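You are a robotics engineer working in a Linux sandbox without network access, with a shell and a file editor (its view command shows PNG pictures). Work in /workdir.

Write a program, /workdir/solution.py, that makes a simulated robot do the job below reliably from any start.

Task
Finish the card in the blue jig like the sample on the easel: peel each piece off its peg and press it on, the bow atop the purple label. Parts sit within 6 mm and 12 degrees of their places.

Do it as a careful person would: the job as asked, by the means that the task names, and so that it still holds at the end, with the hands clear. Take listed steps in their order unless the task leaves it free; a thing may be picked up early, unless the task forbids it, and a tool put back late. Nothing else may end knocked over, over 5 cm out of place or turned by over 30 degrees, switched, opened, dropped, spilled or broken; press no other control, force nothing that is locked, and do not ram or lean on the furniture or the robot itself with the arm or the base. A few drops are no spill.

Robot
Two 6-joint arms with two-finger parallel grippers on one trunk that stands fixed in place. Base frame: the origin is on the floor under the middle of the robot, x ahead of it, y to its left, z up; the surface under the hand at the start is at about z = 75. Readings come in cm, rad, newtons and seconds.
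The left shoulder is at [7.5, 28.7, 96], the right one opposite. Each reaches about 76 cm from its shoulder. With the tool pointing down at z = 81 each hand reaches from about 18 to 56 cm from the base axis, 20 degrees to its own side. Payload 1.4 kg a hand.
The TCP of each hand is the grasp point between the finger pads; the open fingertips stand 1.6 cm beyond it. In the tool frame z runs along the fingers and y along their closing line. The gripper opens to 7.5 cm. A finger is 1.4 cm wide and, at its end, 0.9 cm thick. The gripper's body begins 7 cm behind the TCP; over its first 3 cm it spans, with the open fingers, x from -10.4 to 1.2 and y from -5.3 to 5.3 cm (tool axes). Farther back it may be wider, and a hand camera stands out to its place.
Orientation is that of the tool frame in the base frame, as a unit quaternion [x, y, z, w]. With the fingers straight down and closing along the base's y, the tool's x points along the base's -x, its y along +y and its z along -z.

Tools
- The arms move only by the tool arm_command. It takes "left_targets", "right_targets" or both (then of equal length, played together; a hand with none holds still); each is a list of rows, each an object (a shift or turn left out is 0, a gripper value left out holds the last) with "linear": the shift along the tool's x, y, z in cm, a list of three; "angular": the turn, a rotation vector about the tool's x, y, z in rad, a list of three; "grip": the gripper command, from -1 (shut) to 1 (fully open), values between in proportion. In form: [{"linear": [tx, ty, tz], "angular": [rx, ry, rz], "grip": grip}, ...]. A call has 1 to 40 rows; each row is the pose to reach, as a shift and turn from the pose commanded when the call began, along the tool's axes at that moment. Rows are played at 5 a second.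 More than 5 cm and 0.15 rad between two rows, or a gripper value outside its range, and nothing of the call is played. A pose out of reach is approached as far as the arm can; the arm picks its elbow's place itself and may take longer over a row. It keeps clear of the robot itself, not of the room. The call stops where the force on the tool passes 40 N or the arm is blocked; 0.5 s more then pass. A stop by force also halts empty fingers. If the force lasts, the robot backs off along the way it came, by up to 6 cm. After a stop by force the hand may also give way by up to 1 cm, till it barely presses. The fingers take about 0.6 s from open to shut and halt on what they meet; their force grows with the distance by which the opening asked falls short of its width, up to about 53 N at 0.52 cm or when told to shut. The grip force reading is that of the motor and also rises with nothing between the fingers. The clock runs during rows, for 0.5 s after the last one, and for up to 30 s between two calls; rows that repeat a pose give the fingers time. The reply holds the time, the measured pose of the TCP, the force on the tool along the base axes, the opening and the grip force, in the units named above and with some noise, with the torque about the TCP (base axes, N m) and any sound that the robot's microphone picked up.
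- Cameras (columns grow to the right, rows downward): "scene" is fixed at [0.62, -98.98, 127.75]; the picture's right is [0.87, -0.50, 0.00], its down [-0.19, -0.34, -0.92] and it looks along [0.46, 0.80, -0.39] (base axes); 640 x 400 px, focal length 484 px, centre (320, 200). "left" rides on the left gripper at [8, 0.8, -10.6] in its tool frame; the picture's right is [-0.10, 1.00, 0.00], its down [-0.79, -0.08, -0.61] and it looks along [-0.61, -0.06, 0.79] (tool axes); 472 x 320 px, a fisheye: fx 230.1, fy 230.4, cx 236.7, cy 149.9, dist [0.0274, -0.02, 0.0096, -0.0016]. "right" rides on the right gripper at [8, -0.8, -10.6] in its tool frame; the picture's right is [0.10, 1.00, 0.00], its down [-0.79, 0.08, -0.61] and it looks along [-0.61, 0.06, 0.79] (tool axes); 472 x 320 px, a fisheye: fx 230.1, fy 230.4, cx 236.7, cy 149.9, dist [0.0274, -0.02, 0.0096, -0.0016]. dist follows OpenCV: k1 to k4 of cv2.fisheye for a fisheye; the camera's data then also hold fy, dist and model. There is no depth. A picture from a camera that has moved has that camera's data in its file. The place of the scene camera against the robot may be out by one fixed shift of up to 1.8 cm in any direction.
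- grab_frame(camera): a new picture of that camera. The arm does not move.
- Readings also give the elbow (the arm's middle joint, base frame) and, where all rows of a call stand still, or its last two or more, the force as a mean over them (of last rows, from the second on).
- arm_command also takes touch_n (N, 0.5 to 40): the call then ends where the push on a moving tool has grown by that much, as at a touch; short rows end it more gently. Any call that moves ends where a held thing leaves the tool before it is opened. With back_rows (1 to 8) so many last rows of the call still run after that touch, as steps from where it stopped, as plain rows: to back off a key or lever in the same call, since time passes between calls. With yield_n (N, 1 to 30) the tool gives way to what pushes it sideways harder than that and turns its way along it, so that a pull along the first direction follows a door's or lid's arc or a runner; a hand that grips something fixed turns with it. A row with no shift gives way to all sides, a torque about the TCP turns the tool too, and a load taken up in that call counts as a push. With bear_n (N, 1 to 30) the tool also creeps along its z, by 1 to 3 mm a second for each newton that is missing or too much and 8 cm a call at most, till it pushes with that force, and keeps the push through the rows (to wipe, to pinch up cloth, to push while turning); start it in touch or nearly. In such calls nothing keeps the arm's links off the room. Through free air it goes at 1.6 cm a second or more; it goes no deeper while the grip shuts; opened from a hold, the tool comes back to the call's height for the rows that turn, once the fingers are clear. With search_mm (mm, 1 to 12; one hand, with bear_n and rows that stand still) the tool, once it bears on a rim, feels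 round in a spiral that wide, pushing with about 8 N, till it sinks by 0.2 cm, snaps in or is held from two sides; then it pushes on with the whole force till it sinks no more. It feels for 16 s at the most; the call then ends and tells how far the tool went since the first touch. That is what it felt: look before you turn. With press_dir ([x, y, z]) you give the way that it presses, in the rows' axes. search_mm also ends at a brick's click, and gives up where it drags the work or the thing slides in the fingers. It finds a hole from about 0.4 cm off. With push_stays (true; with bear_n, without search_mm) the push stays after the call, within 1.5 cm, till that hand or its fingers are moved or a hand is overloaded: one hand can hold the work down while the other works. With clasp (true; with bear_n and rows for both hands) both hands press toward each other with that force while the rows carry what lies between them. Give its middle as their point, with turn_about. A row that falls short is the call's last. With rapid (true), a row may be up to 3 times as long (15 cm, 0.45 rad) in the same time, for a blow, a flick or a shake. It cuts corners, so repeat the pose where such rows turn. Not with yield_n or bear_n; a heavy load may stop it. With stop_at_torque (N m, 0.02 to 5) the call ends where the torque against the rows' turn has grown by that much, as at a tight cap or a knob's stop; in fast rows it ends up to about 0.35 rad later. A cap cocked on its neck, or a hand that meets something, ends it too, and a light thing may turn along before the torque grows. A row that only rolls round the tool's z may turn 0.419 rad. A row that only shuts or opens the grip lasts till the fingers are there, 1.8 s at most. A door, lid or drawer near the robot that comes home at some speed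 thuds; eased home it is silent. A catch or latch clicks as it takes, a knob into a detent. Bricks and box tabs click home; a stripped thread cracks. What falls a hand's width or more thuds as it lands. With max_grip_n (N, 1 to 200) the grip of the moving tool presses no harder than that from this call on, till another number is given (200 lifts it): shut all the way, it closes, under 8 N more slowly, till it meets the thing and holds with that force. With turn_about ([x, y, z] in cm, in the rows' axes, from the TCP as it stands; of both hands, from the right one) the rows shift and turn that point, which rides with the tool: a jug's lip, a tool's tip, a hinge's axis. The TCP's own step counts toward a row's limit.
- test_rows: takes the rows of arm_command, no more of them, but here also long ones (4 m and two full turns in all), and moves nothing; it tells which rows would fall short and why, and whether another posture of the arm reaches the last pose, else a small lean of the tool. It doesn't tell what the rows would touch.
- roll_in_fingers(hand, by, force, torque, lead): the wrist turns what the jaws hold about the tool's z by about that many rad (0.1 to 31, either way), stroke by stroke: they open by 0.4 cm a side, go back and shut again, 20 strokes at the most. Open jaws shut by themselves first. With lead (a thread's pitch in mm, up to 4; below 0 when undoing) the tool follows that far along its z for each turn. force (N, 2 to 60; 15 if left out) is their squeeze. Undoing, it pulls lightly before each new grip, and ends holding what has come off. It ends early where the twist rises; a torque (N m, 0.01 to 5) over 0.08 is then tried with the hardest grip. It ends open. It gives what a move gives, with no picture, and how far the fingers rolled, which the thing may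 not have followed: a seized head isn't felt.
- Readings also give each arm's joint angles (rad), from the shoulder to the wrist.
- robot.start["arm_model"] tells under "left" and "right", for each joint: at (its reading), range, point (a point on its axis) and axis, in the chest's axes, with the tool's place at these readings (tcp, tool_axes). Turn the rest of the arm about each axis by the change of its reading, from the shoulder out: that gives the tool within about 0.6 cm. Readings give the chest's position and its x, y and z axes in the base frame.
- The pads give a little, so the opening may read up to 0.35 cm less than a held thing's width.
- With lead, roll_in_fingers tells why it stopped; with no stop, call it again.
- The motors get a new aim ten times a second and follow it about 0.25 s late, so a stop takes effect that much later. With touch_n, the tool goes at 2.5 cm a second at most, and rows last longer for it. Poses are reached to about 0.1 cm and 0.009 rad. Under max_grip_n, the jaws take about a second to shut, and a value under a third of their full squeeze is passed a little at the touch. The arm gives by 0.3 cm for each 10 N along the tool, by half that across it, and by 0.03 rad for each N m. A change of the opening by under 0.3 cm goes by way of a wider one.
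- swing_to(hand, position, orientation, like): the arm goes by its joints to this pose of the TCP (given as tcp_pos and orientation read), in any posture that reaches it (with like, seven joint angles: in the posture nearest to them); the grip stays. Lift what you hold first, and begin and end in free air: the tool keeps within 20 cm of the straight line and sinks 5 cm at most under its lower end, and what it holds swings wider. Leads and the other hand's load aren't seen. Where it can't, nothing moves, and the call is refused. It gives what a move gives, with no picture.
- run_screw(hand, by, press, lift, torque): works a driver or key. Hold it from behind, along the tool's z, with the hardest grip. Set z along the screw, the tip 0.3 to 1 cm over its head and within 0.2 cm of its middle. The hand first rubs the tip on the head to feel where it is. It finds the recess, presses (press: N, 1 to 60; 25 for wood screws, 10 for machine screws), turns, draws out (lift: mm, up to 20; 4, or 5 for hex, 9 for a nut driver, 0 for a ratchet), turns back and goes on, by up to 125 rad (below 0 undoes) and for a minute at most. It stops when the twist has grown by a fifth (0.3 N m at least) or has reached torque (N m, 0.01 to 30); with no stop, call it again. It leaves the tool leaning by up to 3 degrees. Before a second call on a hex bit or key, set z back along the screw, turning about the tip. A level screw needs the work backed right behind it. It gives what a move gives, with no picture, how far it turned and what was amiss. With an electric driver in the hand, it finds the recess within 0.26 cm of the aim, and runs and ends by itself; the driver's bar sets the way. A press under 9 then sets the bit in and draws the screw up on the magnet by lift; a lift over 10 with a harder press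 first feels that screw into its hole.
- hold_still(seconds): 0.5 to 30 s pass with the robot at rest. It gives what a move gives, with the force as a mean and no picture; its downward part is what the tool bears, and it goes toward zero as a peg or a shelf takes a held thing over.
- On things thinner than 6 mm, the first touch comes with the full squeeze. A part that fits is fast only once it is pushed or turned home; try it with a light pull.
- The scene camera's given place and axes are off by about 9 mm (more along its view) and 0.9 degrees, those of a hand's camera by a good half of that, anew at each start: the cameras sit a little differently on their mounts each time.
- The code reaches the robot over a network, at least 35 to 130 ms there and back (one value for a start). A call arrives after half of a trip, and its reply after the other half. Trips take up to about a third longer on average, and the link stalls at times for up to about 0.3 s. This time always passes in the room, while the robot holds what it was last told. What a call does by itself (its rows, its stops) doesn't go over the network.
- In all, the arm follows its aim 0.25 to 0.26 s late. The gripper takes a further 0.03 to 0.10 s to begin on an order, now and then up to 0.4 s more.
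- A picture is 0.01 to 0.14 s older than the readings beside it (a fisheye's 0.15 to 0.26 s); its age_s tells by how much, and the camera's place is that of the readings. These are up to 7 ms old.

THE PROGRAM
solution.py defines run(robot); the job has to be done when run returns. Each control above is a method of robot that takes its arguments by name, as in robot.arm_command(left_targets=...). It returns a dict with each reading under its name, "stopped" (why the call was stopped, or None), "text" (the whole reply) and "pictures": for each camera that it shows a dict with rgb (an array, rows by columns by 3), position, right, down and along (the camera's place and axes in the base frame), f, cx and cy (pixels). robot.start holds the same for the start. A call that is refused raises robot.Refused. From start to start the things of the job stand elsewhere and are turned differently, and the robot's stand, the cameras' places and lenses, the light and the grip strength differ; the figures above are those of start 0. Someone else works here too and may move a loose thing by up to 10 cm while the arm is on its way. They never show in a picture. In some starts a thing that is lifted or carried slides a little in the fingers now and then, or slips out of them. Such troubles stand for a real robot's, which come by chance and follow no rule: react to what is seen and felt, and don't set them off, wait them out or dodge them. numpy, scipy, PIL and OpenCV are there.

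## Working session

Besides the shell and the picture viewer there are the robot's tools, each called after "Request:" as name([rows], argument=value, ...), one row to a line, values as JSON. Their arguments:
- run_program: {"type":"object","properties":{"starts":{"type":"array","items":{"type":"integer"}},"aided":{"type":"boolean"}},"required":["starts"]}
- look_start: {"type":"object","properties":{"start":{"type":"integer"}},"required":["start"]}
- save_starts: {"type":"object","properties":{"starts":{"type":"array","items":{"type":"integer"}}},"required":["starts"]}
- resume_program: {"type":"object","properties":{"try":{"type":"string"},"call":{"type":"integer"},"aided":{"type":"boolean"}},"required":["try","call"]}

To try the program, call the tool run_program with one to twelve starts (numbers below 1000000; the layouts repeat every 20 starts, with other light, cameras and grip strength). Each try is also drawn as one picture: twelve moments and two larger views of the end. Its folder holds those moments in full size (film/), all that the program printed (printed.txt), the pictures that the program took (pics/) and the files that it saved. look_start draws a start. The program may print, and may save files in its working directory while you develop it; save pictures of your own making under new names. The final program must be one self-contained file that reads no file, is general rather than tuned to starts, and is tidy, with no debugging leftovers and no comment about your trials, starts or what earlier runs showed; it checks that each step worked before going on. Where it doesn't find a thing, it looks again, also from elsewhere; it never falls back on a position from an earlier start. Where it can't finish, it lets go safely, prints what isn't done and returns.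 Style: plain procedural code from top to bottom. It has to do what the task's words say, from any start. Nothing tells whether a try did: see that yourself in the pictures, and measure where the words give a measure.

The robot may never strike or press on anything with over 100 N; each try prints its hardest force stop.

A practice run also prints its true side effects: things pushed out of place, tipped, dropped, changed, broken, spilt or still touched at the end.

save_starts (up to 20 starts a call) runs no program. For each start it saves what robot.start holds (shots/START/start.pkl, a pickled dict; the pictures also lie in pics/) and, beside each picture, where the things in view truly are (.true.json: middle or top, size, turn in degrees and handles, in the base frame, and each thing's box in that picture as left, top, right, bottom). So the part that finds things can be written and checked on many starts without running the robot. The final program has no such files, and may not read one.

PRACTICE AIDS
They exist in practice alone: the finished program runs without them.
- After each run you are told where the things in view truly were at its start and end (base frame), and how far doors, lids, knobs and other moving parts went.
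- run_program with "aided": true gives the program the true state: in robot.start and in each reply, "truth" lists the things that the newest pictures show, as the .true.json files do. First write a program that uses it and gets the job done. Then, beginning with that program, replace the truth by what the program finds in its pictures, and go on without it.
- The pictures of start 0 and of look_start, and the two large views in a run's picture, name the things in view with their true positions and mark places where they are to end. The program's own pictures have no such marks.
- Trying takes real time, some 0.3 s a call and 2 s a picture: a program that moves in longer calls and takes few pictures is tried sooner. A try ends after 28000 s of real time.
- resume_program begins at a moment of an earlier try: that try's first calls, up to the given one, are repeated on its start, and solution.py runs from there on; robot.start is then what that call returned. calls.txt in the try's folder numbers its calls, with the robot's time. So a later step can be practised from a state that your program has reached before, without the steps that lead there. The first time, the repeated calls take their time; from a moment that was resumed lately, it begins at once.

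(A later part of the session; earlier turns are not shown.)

```bash
cd /workdir && ls && wc -l src/*.py && cat src/00_head.py src/10_geometry.py src/20_arm.py
```

```text
__pycache__
all.pkl
build.sh
dev.py
easelL.npy
fing.py
loc.py
mont.py
off.py
pics
runs
shots
shots.pkl
solution.py
src
start0
sub.py
tex.pkl
tr.py
up.py
v
vb.py
   63 src/00_head.py
   74 src/10_geometry.py
  159 src/20_arm.py
  214 src/30_camera.py
  106 src/40_map.py
  170 src/45_pieces.py
   80 src/50_survey.py
   93 src/60_find.py
  107 src/70_plan.py
  221 src/80_act.py
    6 src/collect.py
    1 src/dev.py
   73 src/logbot.py
   17 src/probe.py
 1384 total
"""Finish the card in the blue jig: take each piece, lay it in its place and press it on.

Lengths are in cm. The card's frame has its origin on the table under the middle of the card,
x to the card's right, y to its top and z up.
"""
import cv2
import numpy as np
from numpy.linalg import inv
from scipy.ndimage import map_coordinates, maximum_filter1d
from scipy.optimize import least_squares
from scipy.spatial.transform import Rotation
from scipy.special import ndtr

UP = np.array([0.0, 0.0, 1.0])
HANDS = {"left": 1, "right": -1}
TABLE_Z = 75.0
SAG = 0.4

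# The gripper, in the tool's axes from the fingertips; a finger's y counts outward from its pad.
TIP = 1.6
FULL_GAP = 7.5
JOINT_SPARE = np.array([0.1, 0.1, 0.0, 0.45, 0.03, 0.1, 0.06])
FINGER_OUTLINE = [(-3.59, 0, -4.5), (-2.09, 0, -2.1), (-0.4, 0, -0.05), (0.6, 0, 0), (0.6, 0.3, 0),
                  (0.88, 0.61, -3.06), (0.92, 1.96, -6.4)]
FINGER_PARTS = [FINGER_OUTLINE[1:6] + [(0.88, 0, -3.06)],
                FINGER_OUTLINE[:2] + FINGER_OUTLINE[5:] + [(-6.5, 0, -8), (0.9, 0, -8), (0.9, 2.3, -7.5)]]
FINGER_LEVELS = [(0, -0.6, 0.6, 0.7, 3, 3), (0.9, -1.2, 0.7, 0.8, 4, 2), (1.9, -2.0, 0.8, 0.9, 5, 2),
                 (3.0, -2.7, 0.9, 1.0, 3, 2), (4.5, -3.6, 0.9, 1.3, 3, 2), (6.4, -5.5, 0.9, 2.0, 3, 2)]
BODY_EDGE = (1.2, 0, -8.2)
CAMERA_AXES = {hand: [(-0.0975 * side, 0.9952, 0), (-0.787, -0.077 * side, -0.612), (-0.609, -0.0596 * side, 0.791)]
               for hand, side in HANDS.items()}

COLOURS = {name: np.array(rgb, float) for name, rgb in {
    "card": (46, 36, 38), "jig": (92, 138, 165), "mat": (190, 151, 158), "wood": (207, 172, 127),
    "white": (240, 236, 228), "tape": (110, 170, 155), "brown": (115, 88, 58), "grey": (135, 133, 128),
    "yellow": (262, 255, 145), "purple": (117, 67, 148), "orange": (250, 148, 63), "lilac": (175, 123, 200),
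    "green": (165, 195, 95), "navy": (90, 82, 112), "black": (52, 50, 50)}.items()}

# The station's plates: colour, colour around it, bounds (x0, x1, y0, y1), height of top and of foot.
PLATES = [("card", "jig", (-5.44, 5.44, -7.05, 7.05), 0.8, 0.8),
          ("jig", "mat", (-6.86, 6.86, -8.46, 8.46), 0.8, 0.0),
          ("wood", "mat", (10.6, 32.43, -7.92, 7.92), 0.6, 0.0),
          ("mat", "white", (-27.6, 34.98, -11.48, 12.97), 0.0, 0.0)]

PEGS = [(14.3, 3.98), (22.3, 3.98), (29.5, 3.98), (14.3, -4.5), (22.1, -4.5), (29.0, -4.5)]
PEG_RADIUS, PEG_TOP = 0.6, 2.55
# Room left for the tools behind the mat (bounds, height), and for the easel until its place is known.
KEEP_OUT = [((-1, 4, 16, 21), 9.5), ((15, 24, 19, 34), 9.0), ((33.5, 63, 19.8, 40), 2.2), ((-40, -4, 24, 50), 18.0)]
EASEL_ROOM = ((-30, -7, -11, 22), 15.3)
TABLE_EDGE = -12.0
# The slab that carries the arms (base frame), and the distance from it that the arms keep with these parts of the hand.
SLAB_FRONT, SLAB_BOTTOM, SLAB_TOP, SLAB_SPARE = 15.0, 79.8, 85.0, 1.6
SHELL = [((-9.4, 0.7, -6.1, 6.1), (5.0, 6.2, 7.4, 8.7)), ((-7.4, 0.9, -3.1, 3.1), (10, 12, 14, 16, 19, 22)),
         ((7.7, 9.4, -1.6, 1.6), (12.6, 14, 15.5))]
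CELL, MAP_ORIGIN, MAP_SHAPE = 0.1, np.array([-45.0, -60.0]), (1100, 1200)

# Where the left hand stops to look for the station (x, y, yaw; base frame); the right one mirrors it.
FIRST_LOOKS = [[(37, 12, -0.5), (35, 26, -0.6)], [(42, 10, -1.0), (33, 30, 0.3)], [(30, 14, 0.0), (42, 32, -1.2)]]
SURVEY = [(20, 9), (33, -6), (4, -4), (33, 9), (20, -6), (8, 8), (42, 0), (25, 18), (10, 17), (-4, 10), (42, 14)]
LEANS = np.radians([-30, -15, 0, 15, 30])
GRIP_N, PRESS_N = 18, 15
TRIES = 12


# ---------------------------------------------------------------- geometry

def pose(R, p):
    R, p = np.asarray(R, float), np.asarray(p, float)
    T = np.zeros(np.broadcast_shapes(R.shape[:-2], p.shape[:-1]) + (4, 4))
    T[..., :3, :3], T[..., :3, 3], T[..., 3, 3] = R, p, 1
    return T


def turn(v):
    """Rotation matrices of rotation vectors."""
    v = np.array(v, float)
    return Rotation.from_rotvec(v.reshape(-1, 3)).as_matrix().reshape(v.shape + (3,))


def rotation_vector(R):
    return Rotation.from_matrix(np.array(R).reshape(-1, 3, 3)).as_rotvec().reshape(R.shape[:-1])


def spin(angle):
    return turn(np.multiply.outer(angle, UP))


def flat(x, y, z, yaw=0.0):
    return pose(spin(yaw), np.stack(np.broadcast_arrays(x, y, z), -1))


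def heading(T):
    return np.arctan2(T[..., 1, 0], T[..., 0, 0])


def carry(T, points):
    """Points (n by 3) taken through one pose or through a stack of poses."""
    return points @ np.swapaxes(T[..., :3, :3], -1, -2) + T[..., None, :3, 3]


def nudge(T, x):
    """T turned about its own origin by x[:3] and shifted by x[3:], in the outer axes."""
    return pose(turn(x[..., :3]) @ T[..., :3, :3], T[..., :3, 3] + x[..., 3:])


def difference(A, B):
    """The nudge that takes B to A."""
    R = A[..., :3, :3] @ np.swapaxes(B[..., :3, :3], -1, -2)
    return np.concatenate([rotation_vector(R), A[..., :3, 3] - B[..., :3, 3]], -1)


def raised(T, height):
    return flat(0, 0, height) @ T


def pointing_down(yaw, lean=0.0):
    """Tool axes with the camera behind the fingers, as seen along yaw, and the tips leaning ahead."""
    return spin(yaw) @ np.diag([-1.0, 1, -1]) @ turn(np.multiply.outer(lean, [0, -1.0, 0]))


def box(x0, x1, y0, y1):
    return np.array([[x0, y0], [x1, y0], [x1, y1], [x0, y1]], float)


def oval(x, y, rx, ry):
    a = np.linspace(0, 2 * np.pi, 48, endpoint=False)
    return np.c_[x + rx * np.cos(a), y + ry * np.sin(a)]


def lattice(xs, ys, z=0.0):
    return np.stack(np.broadcast_arrays(*np.meshgrid(xs, ys), z), -1).astype(float)


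def soft(error, scale):
    """Residuals whose squares let outliers count for little."""
    return np.sign(error) * np.sqrt(np.log1p((error / scale) ** 2))


# ---------------------------------------------------------------- the arms
# Poses are those of the fingertips in the card's frame unless a name says otherwise.

def read_tips(w, hand, q):
    """Where the motors put the fingertips (base frame), and the Jacobian there."""
    model = w["start"]["arm_model"][hand]
    T, joints = pose(np.array(w["start"]["chest axes"]).T, w["start"]["chest position"]), []
    for i, (axis, point, at) in enumerate(zip(np.array(model["axis"]), np.array(model["point"]), model["at"])):
        R = turn(np.multiply.outer(q[..., i] - at, axis))
        T = T @ pose(R, point - R @ point)
        joints.append((T[..., :3, :3] @ axis, T[..., :3, :3] @ point + T[..., :3, 3]))
    T = T @ pose(np.array(model["tool_axes"]).T, model["tcp"]) @ flat(0, 0, TIP)
    return T, np.stack([np.concatenate([a, np.cross(a, T[..., :3, 3] - p)], -1) for a, p in joints], -1)


def error_modes(T, J):
    """How likely offsets of the joints, of the tool and of the station shift the fingertips."""
    H = np.zeros(J.shape[:-1] + (16,))
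    H[..., :7] = 0.035 * J
    H[..., :3, 7:10], H[..., 3:, 10:13] = 0.01 * T[..., :3, :3], 0.2 * T[..., :3, :3]
    H[..., 3:, 13:] = np.eye(3)
    return H


def true_tips(w, hand, q):
    """Where the fingertips really are, by what the hand's camera has shown so far."""
    fit = w["fit"][hand]
    T, J = read_tips(w, hand, q)
    nearby = np.exp(-((q - fit["q"]) ** 2).sum(-1) / 0.5)[..., None]
    return inv(w["station"]) @ nudge(T, error_modes(T, J) @ fit["offsets"] + nearby * fit["rest"]), J


def blank_fit():
    return {"A": np.eye(16), "b": np.zeros(16), "offsets": np.zeros(16), "q": 0.0, "rest": np.zeros(6), "views": 0}


def learn_tips(w, hand, q, seen):
    fit = w["fit"][hand]
    T, J = read_tips(w, hand, q)
    H, error = error_modes(T, J), difference(w["station"] @ seen, T)
    weight = np.repeat([0.006, 0.15], 3) ** -2
    fit["A"] += H.T @ (weight[:, None] * H)
    fit["b"] += H.T @ (weight * error)
    offsets = np.linalg.solve(fit["A"], fit["b"])
    fit.update(offsets=offsets, q=q, rest=error - H @ offsets, views=fit["views"] + 1)


def joints_for(w, hand, goal):
    """Joint angles for the poses, and how far they stay inside the joints' ranges (below 0: out of reach)."""
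    model = w["start"]["arm_model"][hand]
    low, high = np.array(model["range"]).T
    q = np.zeros(goal.shape[:-2] + (7,)) + model["at"]
    weight = np.repeat([20.0, 1.0], 3)
    for _ in range(14):
        T, J = true_tips(w, hand, q)
        error = (weight * difference(w["station"] @ goal, w["station"] @ T))[..., None]
        Jt = np.swapaxes(J, -1, -2) * weight
        step = np.linalg.solve(Jt @ np.swapaxes(Jt, -1, -2) + np.eye(7), Jt @ error)[..., 0]
        q = q + np.clip(step, -0.6, 0.6)
        q[..., :6] = np.clip(q[..., :6], low[:6], high[:6])
        q[..., 6] = (q[..., 6] + np.pi) % (2 * np.pi) - np.pi
    room = np.minimum(q - low, high - q) - JOINT_SPARE
    return q, np.where(np.abs(error).max((-1, -2)) < 0.1, room[..., high > low].min(-1), -1.0)


def joints(w, hand):
    return np.array(w["reading"][hand + "_joint angles"])


def tips(w, hand):
    return true_tips(w, hand, joints(w, hand))[0]


def gap(w, hand):
    return w["reading"][hand + "_finger_gap"]


def command(w, hand, rows, **options):
    """Play the rows; gives the reason for a stop, or None."""
    w["reading"] = reply = w["robot"].arm_command(**{hand + "_targets": rows}, **options)
    return reply["stopped"] or ("out of reach" if "out of reach" in reply["text"] else None)


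def rest(w, hand):
    """Wait until the arm stands still."""
    for _ in range(6):
        before = joints(w, hand)
        w["reading"] = w["robot"].hold_still(seconds=0.5)
        if np.abs(joints(w, hand) - before).max() < 0.005:
            return


def follow(w, hand, path, step, **options):
    """Go through the poses in rows of at most step cm."""
    q = np.concatenate([[joints(w, hand)], joints_for(w, hand, path)[0]])
    read, fine = read_tips(w, hand, q)[0] @ flat(0, 0, -TIP), []
    for last, T in zip(read, read[1:]):
        move = difference(T, last)
        count = int(max(np.linalg.norm(move[3:]) / step, np.linalg.norm(move[:3]) / 0.13)) + 1
        fine += [nudge(last, move * (i + 1) / count) for i in range(count)]
    origin = read[0]
    while fine:
        local = inv(origin) @ np.array(fine[:38])
        count = int(np.argmax(np.r_[np.abs(heading(local)) > 2.6, True]))
        rows = [{"linear": T[:3, 3].tolist(), "angular": rotation_vector(T[:3, :3]).tolist()} for T in local[:count]]
        origin, fine = fine[count - 1], fine[count:]
        stopped = command(w, hand, rows + rows[-1:], **options)
        if stopped:
            return stopped
    return None


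def glide(w, hand, goal, step=1.5, **options):
    return follow(w, hand, goal[None], step, **options)


def is_at(w, hand, goal, distance, angle):
    miss = difference(goal, tips(w, hand))
    return np.linalg.norm(miss[3:]) < distance and np.linalg.norm(miss[:3]) < angle


def settle(w, hand, goal):
    """Close in on a pose nearby, against the joints' friction. True when there."""
    for _ in range(4):
        if is_at(w, hand, goal, 0.12, 0.025) or glide(w, hand, goal, 0.8):
            break
    return is_at(w, hand, goal, 0.35, 0.06)


def travel(w, hand, goal):
    """Go to a pose by a way that the wrist can turn and that passes over everything. True when there."""
    for attempt in range(3):
        here, q = tips(w, hand), joints(w, hand)
        there = joints_for(w, hand, goal)[0]
        move = goal[:3, 3] - here[:3, 3]
        share = np.linspace(0, 1, int(max(np.linalg.norm(move) / 2.5, np.abs(there - q).max() / 0.1)) + 2)[:, None]
        path = true_tips(w, hand, q + share * (there - q))[0]
        path[:, :3, 3] = here[:3, 3] + share * move
        path[-1] = goal
        if len(path) > 2:
            path[:, 2, 3] += maximum_filter1d(np.maximum(0, 1.2 - headroom(w, path, hand)), 3)
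            path = off_slab(w, hand, path, 0.7 + attempt)
            path[:, 2, 3] += maximum_filter1d(np.maximum(0, 1.2 - headroom(w, path, hand)), 3)
        stopped = follow(w, hand, np.concatenate([path, goal[None]]), 3.0 if hand in w["load"] else 4.0)
        if not stopped and is_at(w, hand, goal, 1.0, 0.08):
            return True
        if hand in w["load"] and not holds(w, hand):
            break
    return False


def holds(w, hand):
    return gap(w, hand) > 0.6


def set_gap(w, hand, width, force=200):
    command(w, hand, [{"grip": float(np.clip(2 * width / FULL_GAP - 1, -1, 1))}] * 2, max_grip_n=force)
```

```bash
cd /workdir && cat src/30_camera.py src/40_map.py
```

```text
# ---------------------------------------------------------------- the hand cameras

def project(view, camera, points):
    """Pixels of points, by the fisheye model."""
    X = (points - camera[:3, 3]) @ camera[:3, :3]
    radius = np.hypot(X[..., 0], X[..., 1]) + 1e-9
    angle = np.arctan2(radius, X[..., 2])
    scale = angle * np.polyval([*view["dist"][::-1], 1], angle ** 2) / radius
    return np.stack([view["cx"] + view["f"] * scale * X[..., 0], view["cy"] + view["fy"] * scale * X[..., 1]], -1)


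def sample(image, pixels):
    return cv2.remap(image, pixels.astype(np.float32), None, cv2.INTER_LINEAR)


def as_view(w, hand, reply):
    picture = reply["pictures"][hand]
    return dict(picture, hand=hand, q=joints(w, hand), gap=gap(w, hand), image=picture["rgb"].astype(np.float32))


def snap(w, hand):
    return as_view(w, hand, w["robot"].grab_frame(camera=hand))


def free_pixels(view, mount):
    """1 where the picture shows the room, 0 on the gripper and outside the lens."""
    rows, columns = np.indices(view["image"].shape[:2])
    free = (np.hypot(columns - view["cx"], rows - view["cy"]) < 240).astype(np.float32)
    for side in (-1, 1):
        for part in FINGER_PARTS:
            outline = project(view, mount, (np.array(part) + [0, view["gap"] / 2, 0]) * [1, side, 1])
            cv2.fillConvexPoly(free, cv2.convexHull(outline.round().astype(np.int32)), 0)
    free[int(project(view, mount, np.array(BODY_EDGE))[1]):] = 0
    return cv2.erode(free, np.ones((3, 3)), borderValue=0)


def table_pixels(w, view):
    """1 where the picture shows the table, 0 on the gripper, the slab and the floor."""
    rows, columns = np.indices(view["free"].shape)
    x, y = (columns - view["cx"]) / view["f"], (rows - view["cy"]) / view["fy"]
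    radius = np.hypot(x, y) + 1e-9
    angle = radius / np.polyval([*view["dist"][::-1], 1], radius ** 2)
    rays = np.dstack([x * np.sin(angle) / radius, y * np.sin(angle) / radius, np.cos(angle)]) @ view["camera"][:3, :3].T
    eye = view["camera"][:3, 3]
    points = eye - rays * eye[2] / np.minimum(rays[..., 2:], -0.01)
    return view["free"] * (points[..., 1] > TABLE_EDGE) * in_sight(w, eye, points)


def edge_profiles(view, camera, points, along, reach):
    """Pixel lines across the model's edges, in half-pixel steps, with their directions."""
    pixels = project(view, camera, points)
    tangent = project(view, camera, points + 0.02 * along) - pixels
    normal = tangent[:, ::-1] * [-1, 1] / np.linalg.norm(tangent, axis=1)[:, None]
    steps = np.arange(-reach - 3, reach + 3.1, 0.5)
    return pixels[:, None] + steps[:, None] * normal[:, None], normal, np.exp(-0.5 * (steps[6:-6] / reach) ** 2)


def edge_pixels(image, lines, normal, best):
    """The place of the colour step, to a fraction of a pixel, in the best window of each line."""
    window = lines[np.arange(len(lines))[:, None], best[:, None] + np.arange(13)]
    colours = sample(image, window)
    rise = colours[:, -1:] - colours[:, :1]
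    share = ((colours - colours[:, :1]) * rise).sum(-1) / ((rise ** 2).sum(-1) + 1e-6)
    return window[:, 0] + 0.5 * (12.5 - np.clip(share, 0, 1).sum(1))[:, None] * normal


def fit_edges(view, prior, spread, reaches, find_edges):
    """The camera pose near the prior that lays a model on its edges, and how many of them then agree."""
    x, agree = np.zeros(6), 0
    for reach in reaches:
        points, pixels, normal = find_edges(nudge(prior, x), reach)

        def miss(x):
            return ((project(view, nudge(prior, x), points) - pixels) * normal).sum(1)

        x = least_squares(lambda x: np.r_[soft(miss(x), reach / 5), x / np.repeat(spread, 3)], x, max_nfev=8).x
        agree = int((np.abs(miss(x)) < 0.8).sum())
    return nudge(prior, x), agree


def calibrate_mount(w, hand, views):
    """The camera's true pose on the hand, from the dark fingers' outline against the brightest background."""
    view = views[0]
    read = pose(np.array([view["right"], view["down"], view["along"]]).T, view["position"])
    prior = inv(read_tips(w, hand, view["q"])[0]) @ read
    prior[:3, :3] = turn(rotation_vector(np.array(CAMERA_AXES[hand]).T))
    image = np.max([v["image"] for v in views], 0)
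    grey = image.mean(2) * 200 / np.percentile(image.mean(2), 85)
    points, along = [], []
    for side in (-1, 1):
        corners = (np.array(FINGER_OUTLINE) + [0, view["gap"] / 2, 0]) * [1, side, 1]
        for a, b in zip(corners, corners[1:]):
            count = int(np.clip(6 * np.linalg.norm(b - a), 2, 11))
            points += [a + (b - a) * (i + 0.5) / count for i in range(count)]
            along += [side * (a - b)] * count
    points, along = np.array(points), np.array(along)

    def find_edges(camera, reach):
        lines, normal, near = edge_profiles(view, camera, points, along, reach)
        g = sample(grey, lines)
        score = (g[:, 8:-4] - g[:, 4:-8]) * (g[:, :-12] < 105) * (g[:, 12:] > g[:, :-12] + 45) * near
        good = score.max(1) > 10
        return points[good], edge_pixels(image, lines, normal, score.argmax(1))[good], normal[good]

    w["mount"][hand], agree = fit_edges(view, prior, (0.004, 0.2), (18, 12, 7, 4, 3), find_edges)
    return agree > 0.5 * len(points)


def tint(colour):
    """Two hue values and, weighted less, the brightness."""
    log = np.log(np.asarray(colour, np.float32) + 15)
    return np.stack([log[..., 0] - log[..., 1], log[..., 2] - log[..., 1], 0.3 * log.mean(-1)], -1)


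def station_edges():
    """Points along the edges of plates and peg tops: x, y, top, foot, outward x and y, colours in and out."""
    edges = []
    for inner, outer, bounds, top, foot in PLATES:
        corners = box(*bounds)
        for a, b in zip(corners, np.roll(corners, -1, 0)):
            length = np.linalg.norm(b - a)
            edges += [[*(a + (b - a) * s / length), top, foot, *((b - a)[::-1] * [1, -1] / length),
                       *COLOURS[inner], *COLOURS[outer]] for s in np.arange(0.3, length - 0.2, 0.5)]
    edges += [[*(peg + PEG_RADIUS * out), PEG_TOP, PEG_TOP, *out, *COLOURS["white"], *COLOURS["wood"]]
              for peg in PEGS for out in oval(0, 0, 1, 1)[::4]]
    return np.array(edges)


def locate_camera(w, view, prior, spread, reaches):
    """The camera's pose in the card's frame, from the station's edges."""
    tints, edges = tint(cv2.GaussianBlur(view["image"], (0, 0), 0.7)), w["edges"]
    inner, outer = (tint(np.minimum(view["gain"] * edges[:, None, i:i + 3], 255)) for i in (6, 9))
    change, outward = outer - inner, np.c_[edges[:, 4:6], np.zeros(len(edges))]

    def find_edges(camera, reach):
        points = edges[:, :3].copy()
        facing = ((camera[:3, 3] - points) * outward).sum(1) > 0
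        points[facing, 2] = edges[facing, 3]
        lines, normal, near = edge_profiles(view, camera, points, np.cross(UP, outward), reach)
        t, free = sample(tints, lines), sample(view["free"], lines) > 0.99
        jump = t[:, 12:] - t[:, :-12]
        alike = (jump * change).sum(-1) > 0.75 * np.linalg.norm(jump, axis=-1) * np.linalg.norm(change, axis=-1)
        level = (t * change).sum(-1) / ((change ** 2).sum(-1) + 1e-4)
        inside = np.exp(-((t[:, :-12] - inner) ** 2).sum(-1) / 0.18)
        score = (level[:, 8:-4] - level[:, 4:-8]) * alike * inside * free[:, 12:] * free[:, :-12] * near
        good = score.max(1) > 0.1
        return points[good], edge_pixels(view["image"], lines, normal, score.argmax(1))[good], normal[good]

    return fit_edges(view, prior, spread, reaches, find_edges)


def picture_gain(view, camera):
    """Brightness and colour cast of a picture, from the jig, the board and the mat."""
    points = lattice(np.arange(-12, 34.5, 0.4), np.arange(-11, 12.5, 0.4), 0.5)
    pixels = project(view, camera, points)
    colours, open_ = sample(view["image"], pixels), sample(view["free"], pixels) > 0.99
    ratios = [np.ones((20, 3))]
    for name, _, (x0, x1, y0, y1), _, _ in PLATES[1:]:
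        within = (x0 < points[..., 0]) & (points[..., 0] < x1) & (y0 < points[..., 1]) & (points[..., 1] < y1)
        alike = np.linalg.norm((tint(colours) - tint(COLOURS[name]))[..., :2], axis=-1) < 0.15
        ratios.append(colours[open_ & within & alike] / COLOURS[name])
    ratios = np.concatenate(ratios)
    return np.median(ratios / ratios.mean(1)[:, None], 0) * np.percentile(ratios.mean(1), 60)


def place_view(w, view):
    """Find where a picture was taken from, and learn from it how the arm's readings err."""
    hand, mount = view["hand"], w["mount"][view["hand"]]
    prior = true_tips(w, hand, view["q"])[0]
    view["free"] = free_pixels(view, mount)
    view["gain"] = picture_gain(view, prior @ mount)
    edges = w["edges"][:, :3]
    shown = (sample(view["free"], project(view, prior @ mount, edges[None]))[0] > 0.99)
    enough = max(25, 0.4 * (shown & in_sight(w, (prior @ mount)[:3, 3], edges)).sum())
    camera, view["agree"] = locate_camera(w, view, prior @ mount, (0.012, 0.2), (12, 7, 4, 3))
    if view["agree"] < enough or not w["fit"][hand]["views"]:
        guesses = [nudge(prior, np.array([a, b, 0, 0, 0, 0])) for a in (-0.06, 0, 0.06) for b in (-0.06, 0, 0.06)]
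        camera, view["agree"] = max((locate_camera(w, view, g @ mount, (0.05, 1.0), (24, 16, 10, 6, 4, 3))
                                     for g in guesses), key=lambda found: found[1])
        enough = max(enough, 100)
    view["located"], view["enough"] = view["agree"] >= enough, enough
    if view["located"]:
        learn_tips(w, hand, view["q"], camera @ inv(mount))
    view["tips"] = true_tips(w, hand, view["q"])[0]
    view["camera"] = view["tips"] @ mount
    return view


def look(w, hand):
    rest(w, hand)
    return place_view(w, snap(w, hand))


def guess_station(w, view):
    """Roughly where the jig and the board lie (base frame), by their colours, and how well they match."""
    mount, cell = w["mount"][view["hand"]], 0.5
    ground = lattice(np.arange(-30, 110, cell), np.arange(-80, 80, cell), TABLE_Z)
    pixels = project(view, read_tips(w, view["hand"], view["q"])[0] @ mount, ground)
    tints, free = tint(sample(view["image"], pixels)), sample(free_pixels(view, mount), pixels)
    masks = {p[0]: np.exp(-((tints - tint(COLOURS[p[0]])) ** 2).sum(-1) / 0.04) * free for p in PLATES}
    best = (0.0, None)
    for yaw in np.radians(np.arange(-180, 180, 6)):
        plan = np.full((145, 145), -1, np.int16)
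        for index in reversed(range(len(PLATES))):
            corners = box(*PLATES[index][2]) @ spin(yaw)[:2, :2].T
            cv2.fillConvexPoly(plan, (corners / cell + 72).round().astype(np.int32), index)
        score = sum(cv2.matchTemplate(masks[p[0]], np.float32(plan == i), cv2.TM_CCORR) / np.sqrt((plan == i).sum())
                    for i, p in enumerate(PLATES))
        _, value, _, (column, row) = cv2.minMaxLoc(score)
        if value > best[0]:
            best = (value, flat(*ground[row + 72, column + 72], yaw))
    return best


# ---------------------------------------------------------------- what is in the way

def paint(heights, outline, level):
    """Raise the height map to a level within an outline."""
    corners = ((outline[:, :2] - MAP_ORIGIN) / CELL).round().astype(np.int32)
    inside = cv2.fillPoly(np.zeros(MAP_SHAPE, np.uint8), [corners], 1) > 0
    heights[inside] = np.maximum(heights[inside], level)


def height_at(heights, points):
    cells = np.clip((points[..., :2] - MAP_ORIGIN) / CELL + 0.5, 0, np.array(MAP_SHAPE[::-1]) - 1).astype(int)
    return heights[cells[..., 1], cells[..., 0]]


def draw_maps(w):
    """Heights of what a piece can lie on (ground), and of all that the hand must keep off (fixed)."""
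    w["ground"] = np.zeros(MAP_SHAPE, np.float32)
    for _, _, bounds, top, _ in PLATES:
        paint(w["ground"], box(*bounds), top)
    for x, y in PEGS:
        paint(w["ground"], oval(x, y, PEG_RADIUS, PEG_RADIUS), PEG_TOP)
    w["fixed"] = w["ground"].copy()
    for bounds, top in KEEP_OUT + [EASEL_ROOM]:
        paint(w["fixed"], box(*bounds), top)


def widened(heights, margin):
    size = 2 * round(margin / CELL) + 1
    return cv2.dilate(heights, cv2.getStructuringElement(cv2.MORPH_ELLIPSE, (size, size)))


def obstacles(w, but=None):
    """Heights of the station and of the pieces that lie about, but for one."""
    heights = w["fixed"].copy()
    for piece in w["pieces"].values():
        if piece is not but and piece["pose"] is not None:
            outline = carry(piece["pose"], piece["outline"])
            paint(heights, outline, outline[:, 2].max() + piece["thick"] - piece["face"])
    return heights


def redraw(w):
    w["wide"] = widened(obstacles(w), 0.8)


def body_points():
    parts = [lattice(np.linspace(-10.4, 1.2, 7), np.linspace(-5.3, 5.3, 7), -8.6),
             lattice([-10.4, -4.6, 1.2], [-5.3, 0, 5.3], -11.6), lattice([-9, 0], [-4, 4], -20),
             lattice([6.3, 9.7], [-2.2, 2.2], -10.6)]
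    return np.concatenate([part.reshape(-1, 3) for part in parts])


def finger_points(opening):
    """Points of both fingers' skins, the tips' first, for one opening or an array of openings."""
    levels = [lattice(np.linspace(back, front, count), np.linspace(0, thick, rows), -up).reshape(-1, 3)
              for up, back, front, thick, count, rows in FINGER_LEVELS]
    points = np.concatenate(levels)[:, None] + np.multiply.outer(opening, [0, 0.5, 0])[..., None, None, :]
    return (points * [[1, 1, 1], [1, -1, 1]]).reshape(np.shape(opening) + (-1, 3))


def clearance(heights, poses, points):
    """How far each point of the hand is above the height map, at each pose."""
    placed = carry(poses, points)
    return placed[..., 2] - height_at(heights, placed)


def headroom(w, poses, hand):
    """The least height of the hand, and of what it holds, above anything within a margin."""
    points = [body_points(), finger_points(gap(w, hand)), w["load"].get(hand, np.zeros((0, 3)))]
    return clearance(w["wide"], poses, np.concatenate(points)).min(-1)


def slab_push(w, hand, q, spare=0.0):
    """How far ahead the hand must go from these joint angles to keep off the slab (below 0: it is clear)."""
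    shell = [np.c_[box(*bounds), np.full(4, -up)] for bounds, levels in SHELL for up in levels]
    points = carry(read_tips(w, hand, q)[0], np.concatenate([finger_points(5.0), *shell]))
    apart = np.maximum(points[..., 2] - SLAB_TOP, SLAB_BOTTOM - points[..., 2]).clip(0)
    reach = (SLAB_SPARE + spare) ** 2 - apart ** 2
    return np.where(reach > 0, SLAB_FRONT + np.sqrt(np.abs(reach)) - points[..., 0], -9).max(-1)


def off_slab(w, hand, path, spare=0.0):
    """The poses, moved ahead as far as the slab asks."""
    push = maximum_filter1d(slab_push(w, hand, joints_for(w, hand, path)[0], spare).clip(0), 3)
    return pose(np.eye(3), push[:, None] * w["station"][0, :3]) @ path


def above(w, hand, goal, height):
    return off_slab(w, hand, raised(goal, height)[None])[0]


def effort(w, hand, poses):
    """How awkward the poses are for an arm; inf where it cannot take them."""
    q, room = joints_for(w, hand, poses)
    push, across = slab_push(w, hand, q), -HANDS[hand] * (w["station"] @ poses)[..., 1, 3]
    cost = 10 * np.maximum(0, 0.2 - room) + 1.5 * np.maximum(0, push + 1) + 0.2 * np.maximum(0, across - 8)
    cost += 3 * np.maximum(0, 1.0 - q[..., 3]) + 0.15 * np.abs(q[..., 6])
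    return np.where((room < 0) | (push > 0) | (clearance(w["wide"], poses, body_points()).min(-1) < 0.4), np.inf, cost)


def in_sight(w, eyes, points):
    """Whether the robot's slab leaves the lines from eyes to points free."""
    eyes, points = (p @ w["station"][:3, :3].T + w["station"][:3, 3] for p in (eyes, points))
    share = np.clip((eyes[..., 2] - SLAB_TOP) / (eyes[..., 2] - points[..., 2]), 0, 1)
    return eyes[..., 0] + share * (points[..., 0] - eyes[..., 0]) > SLAB_FRONT + 0.5
```

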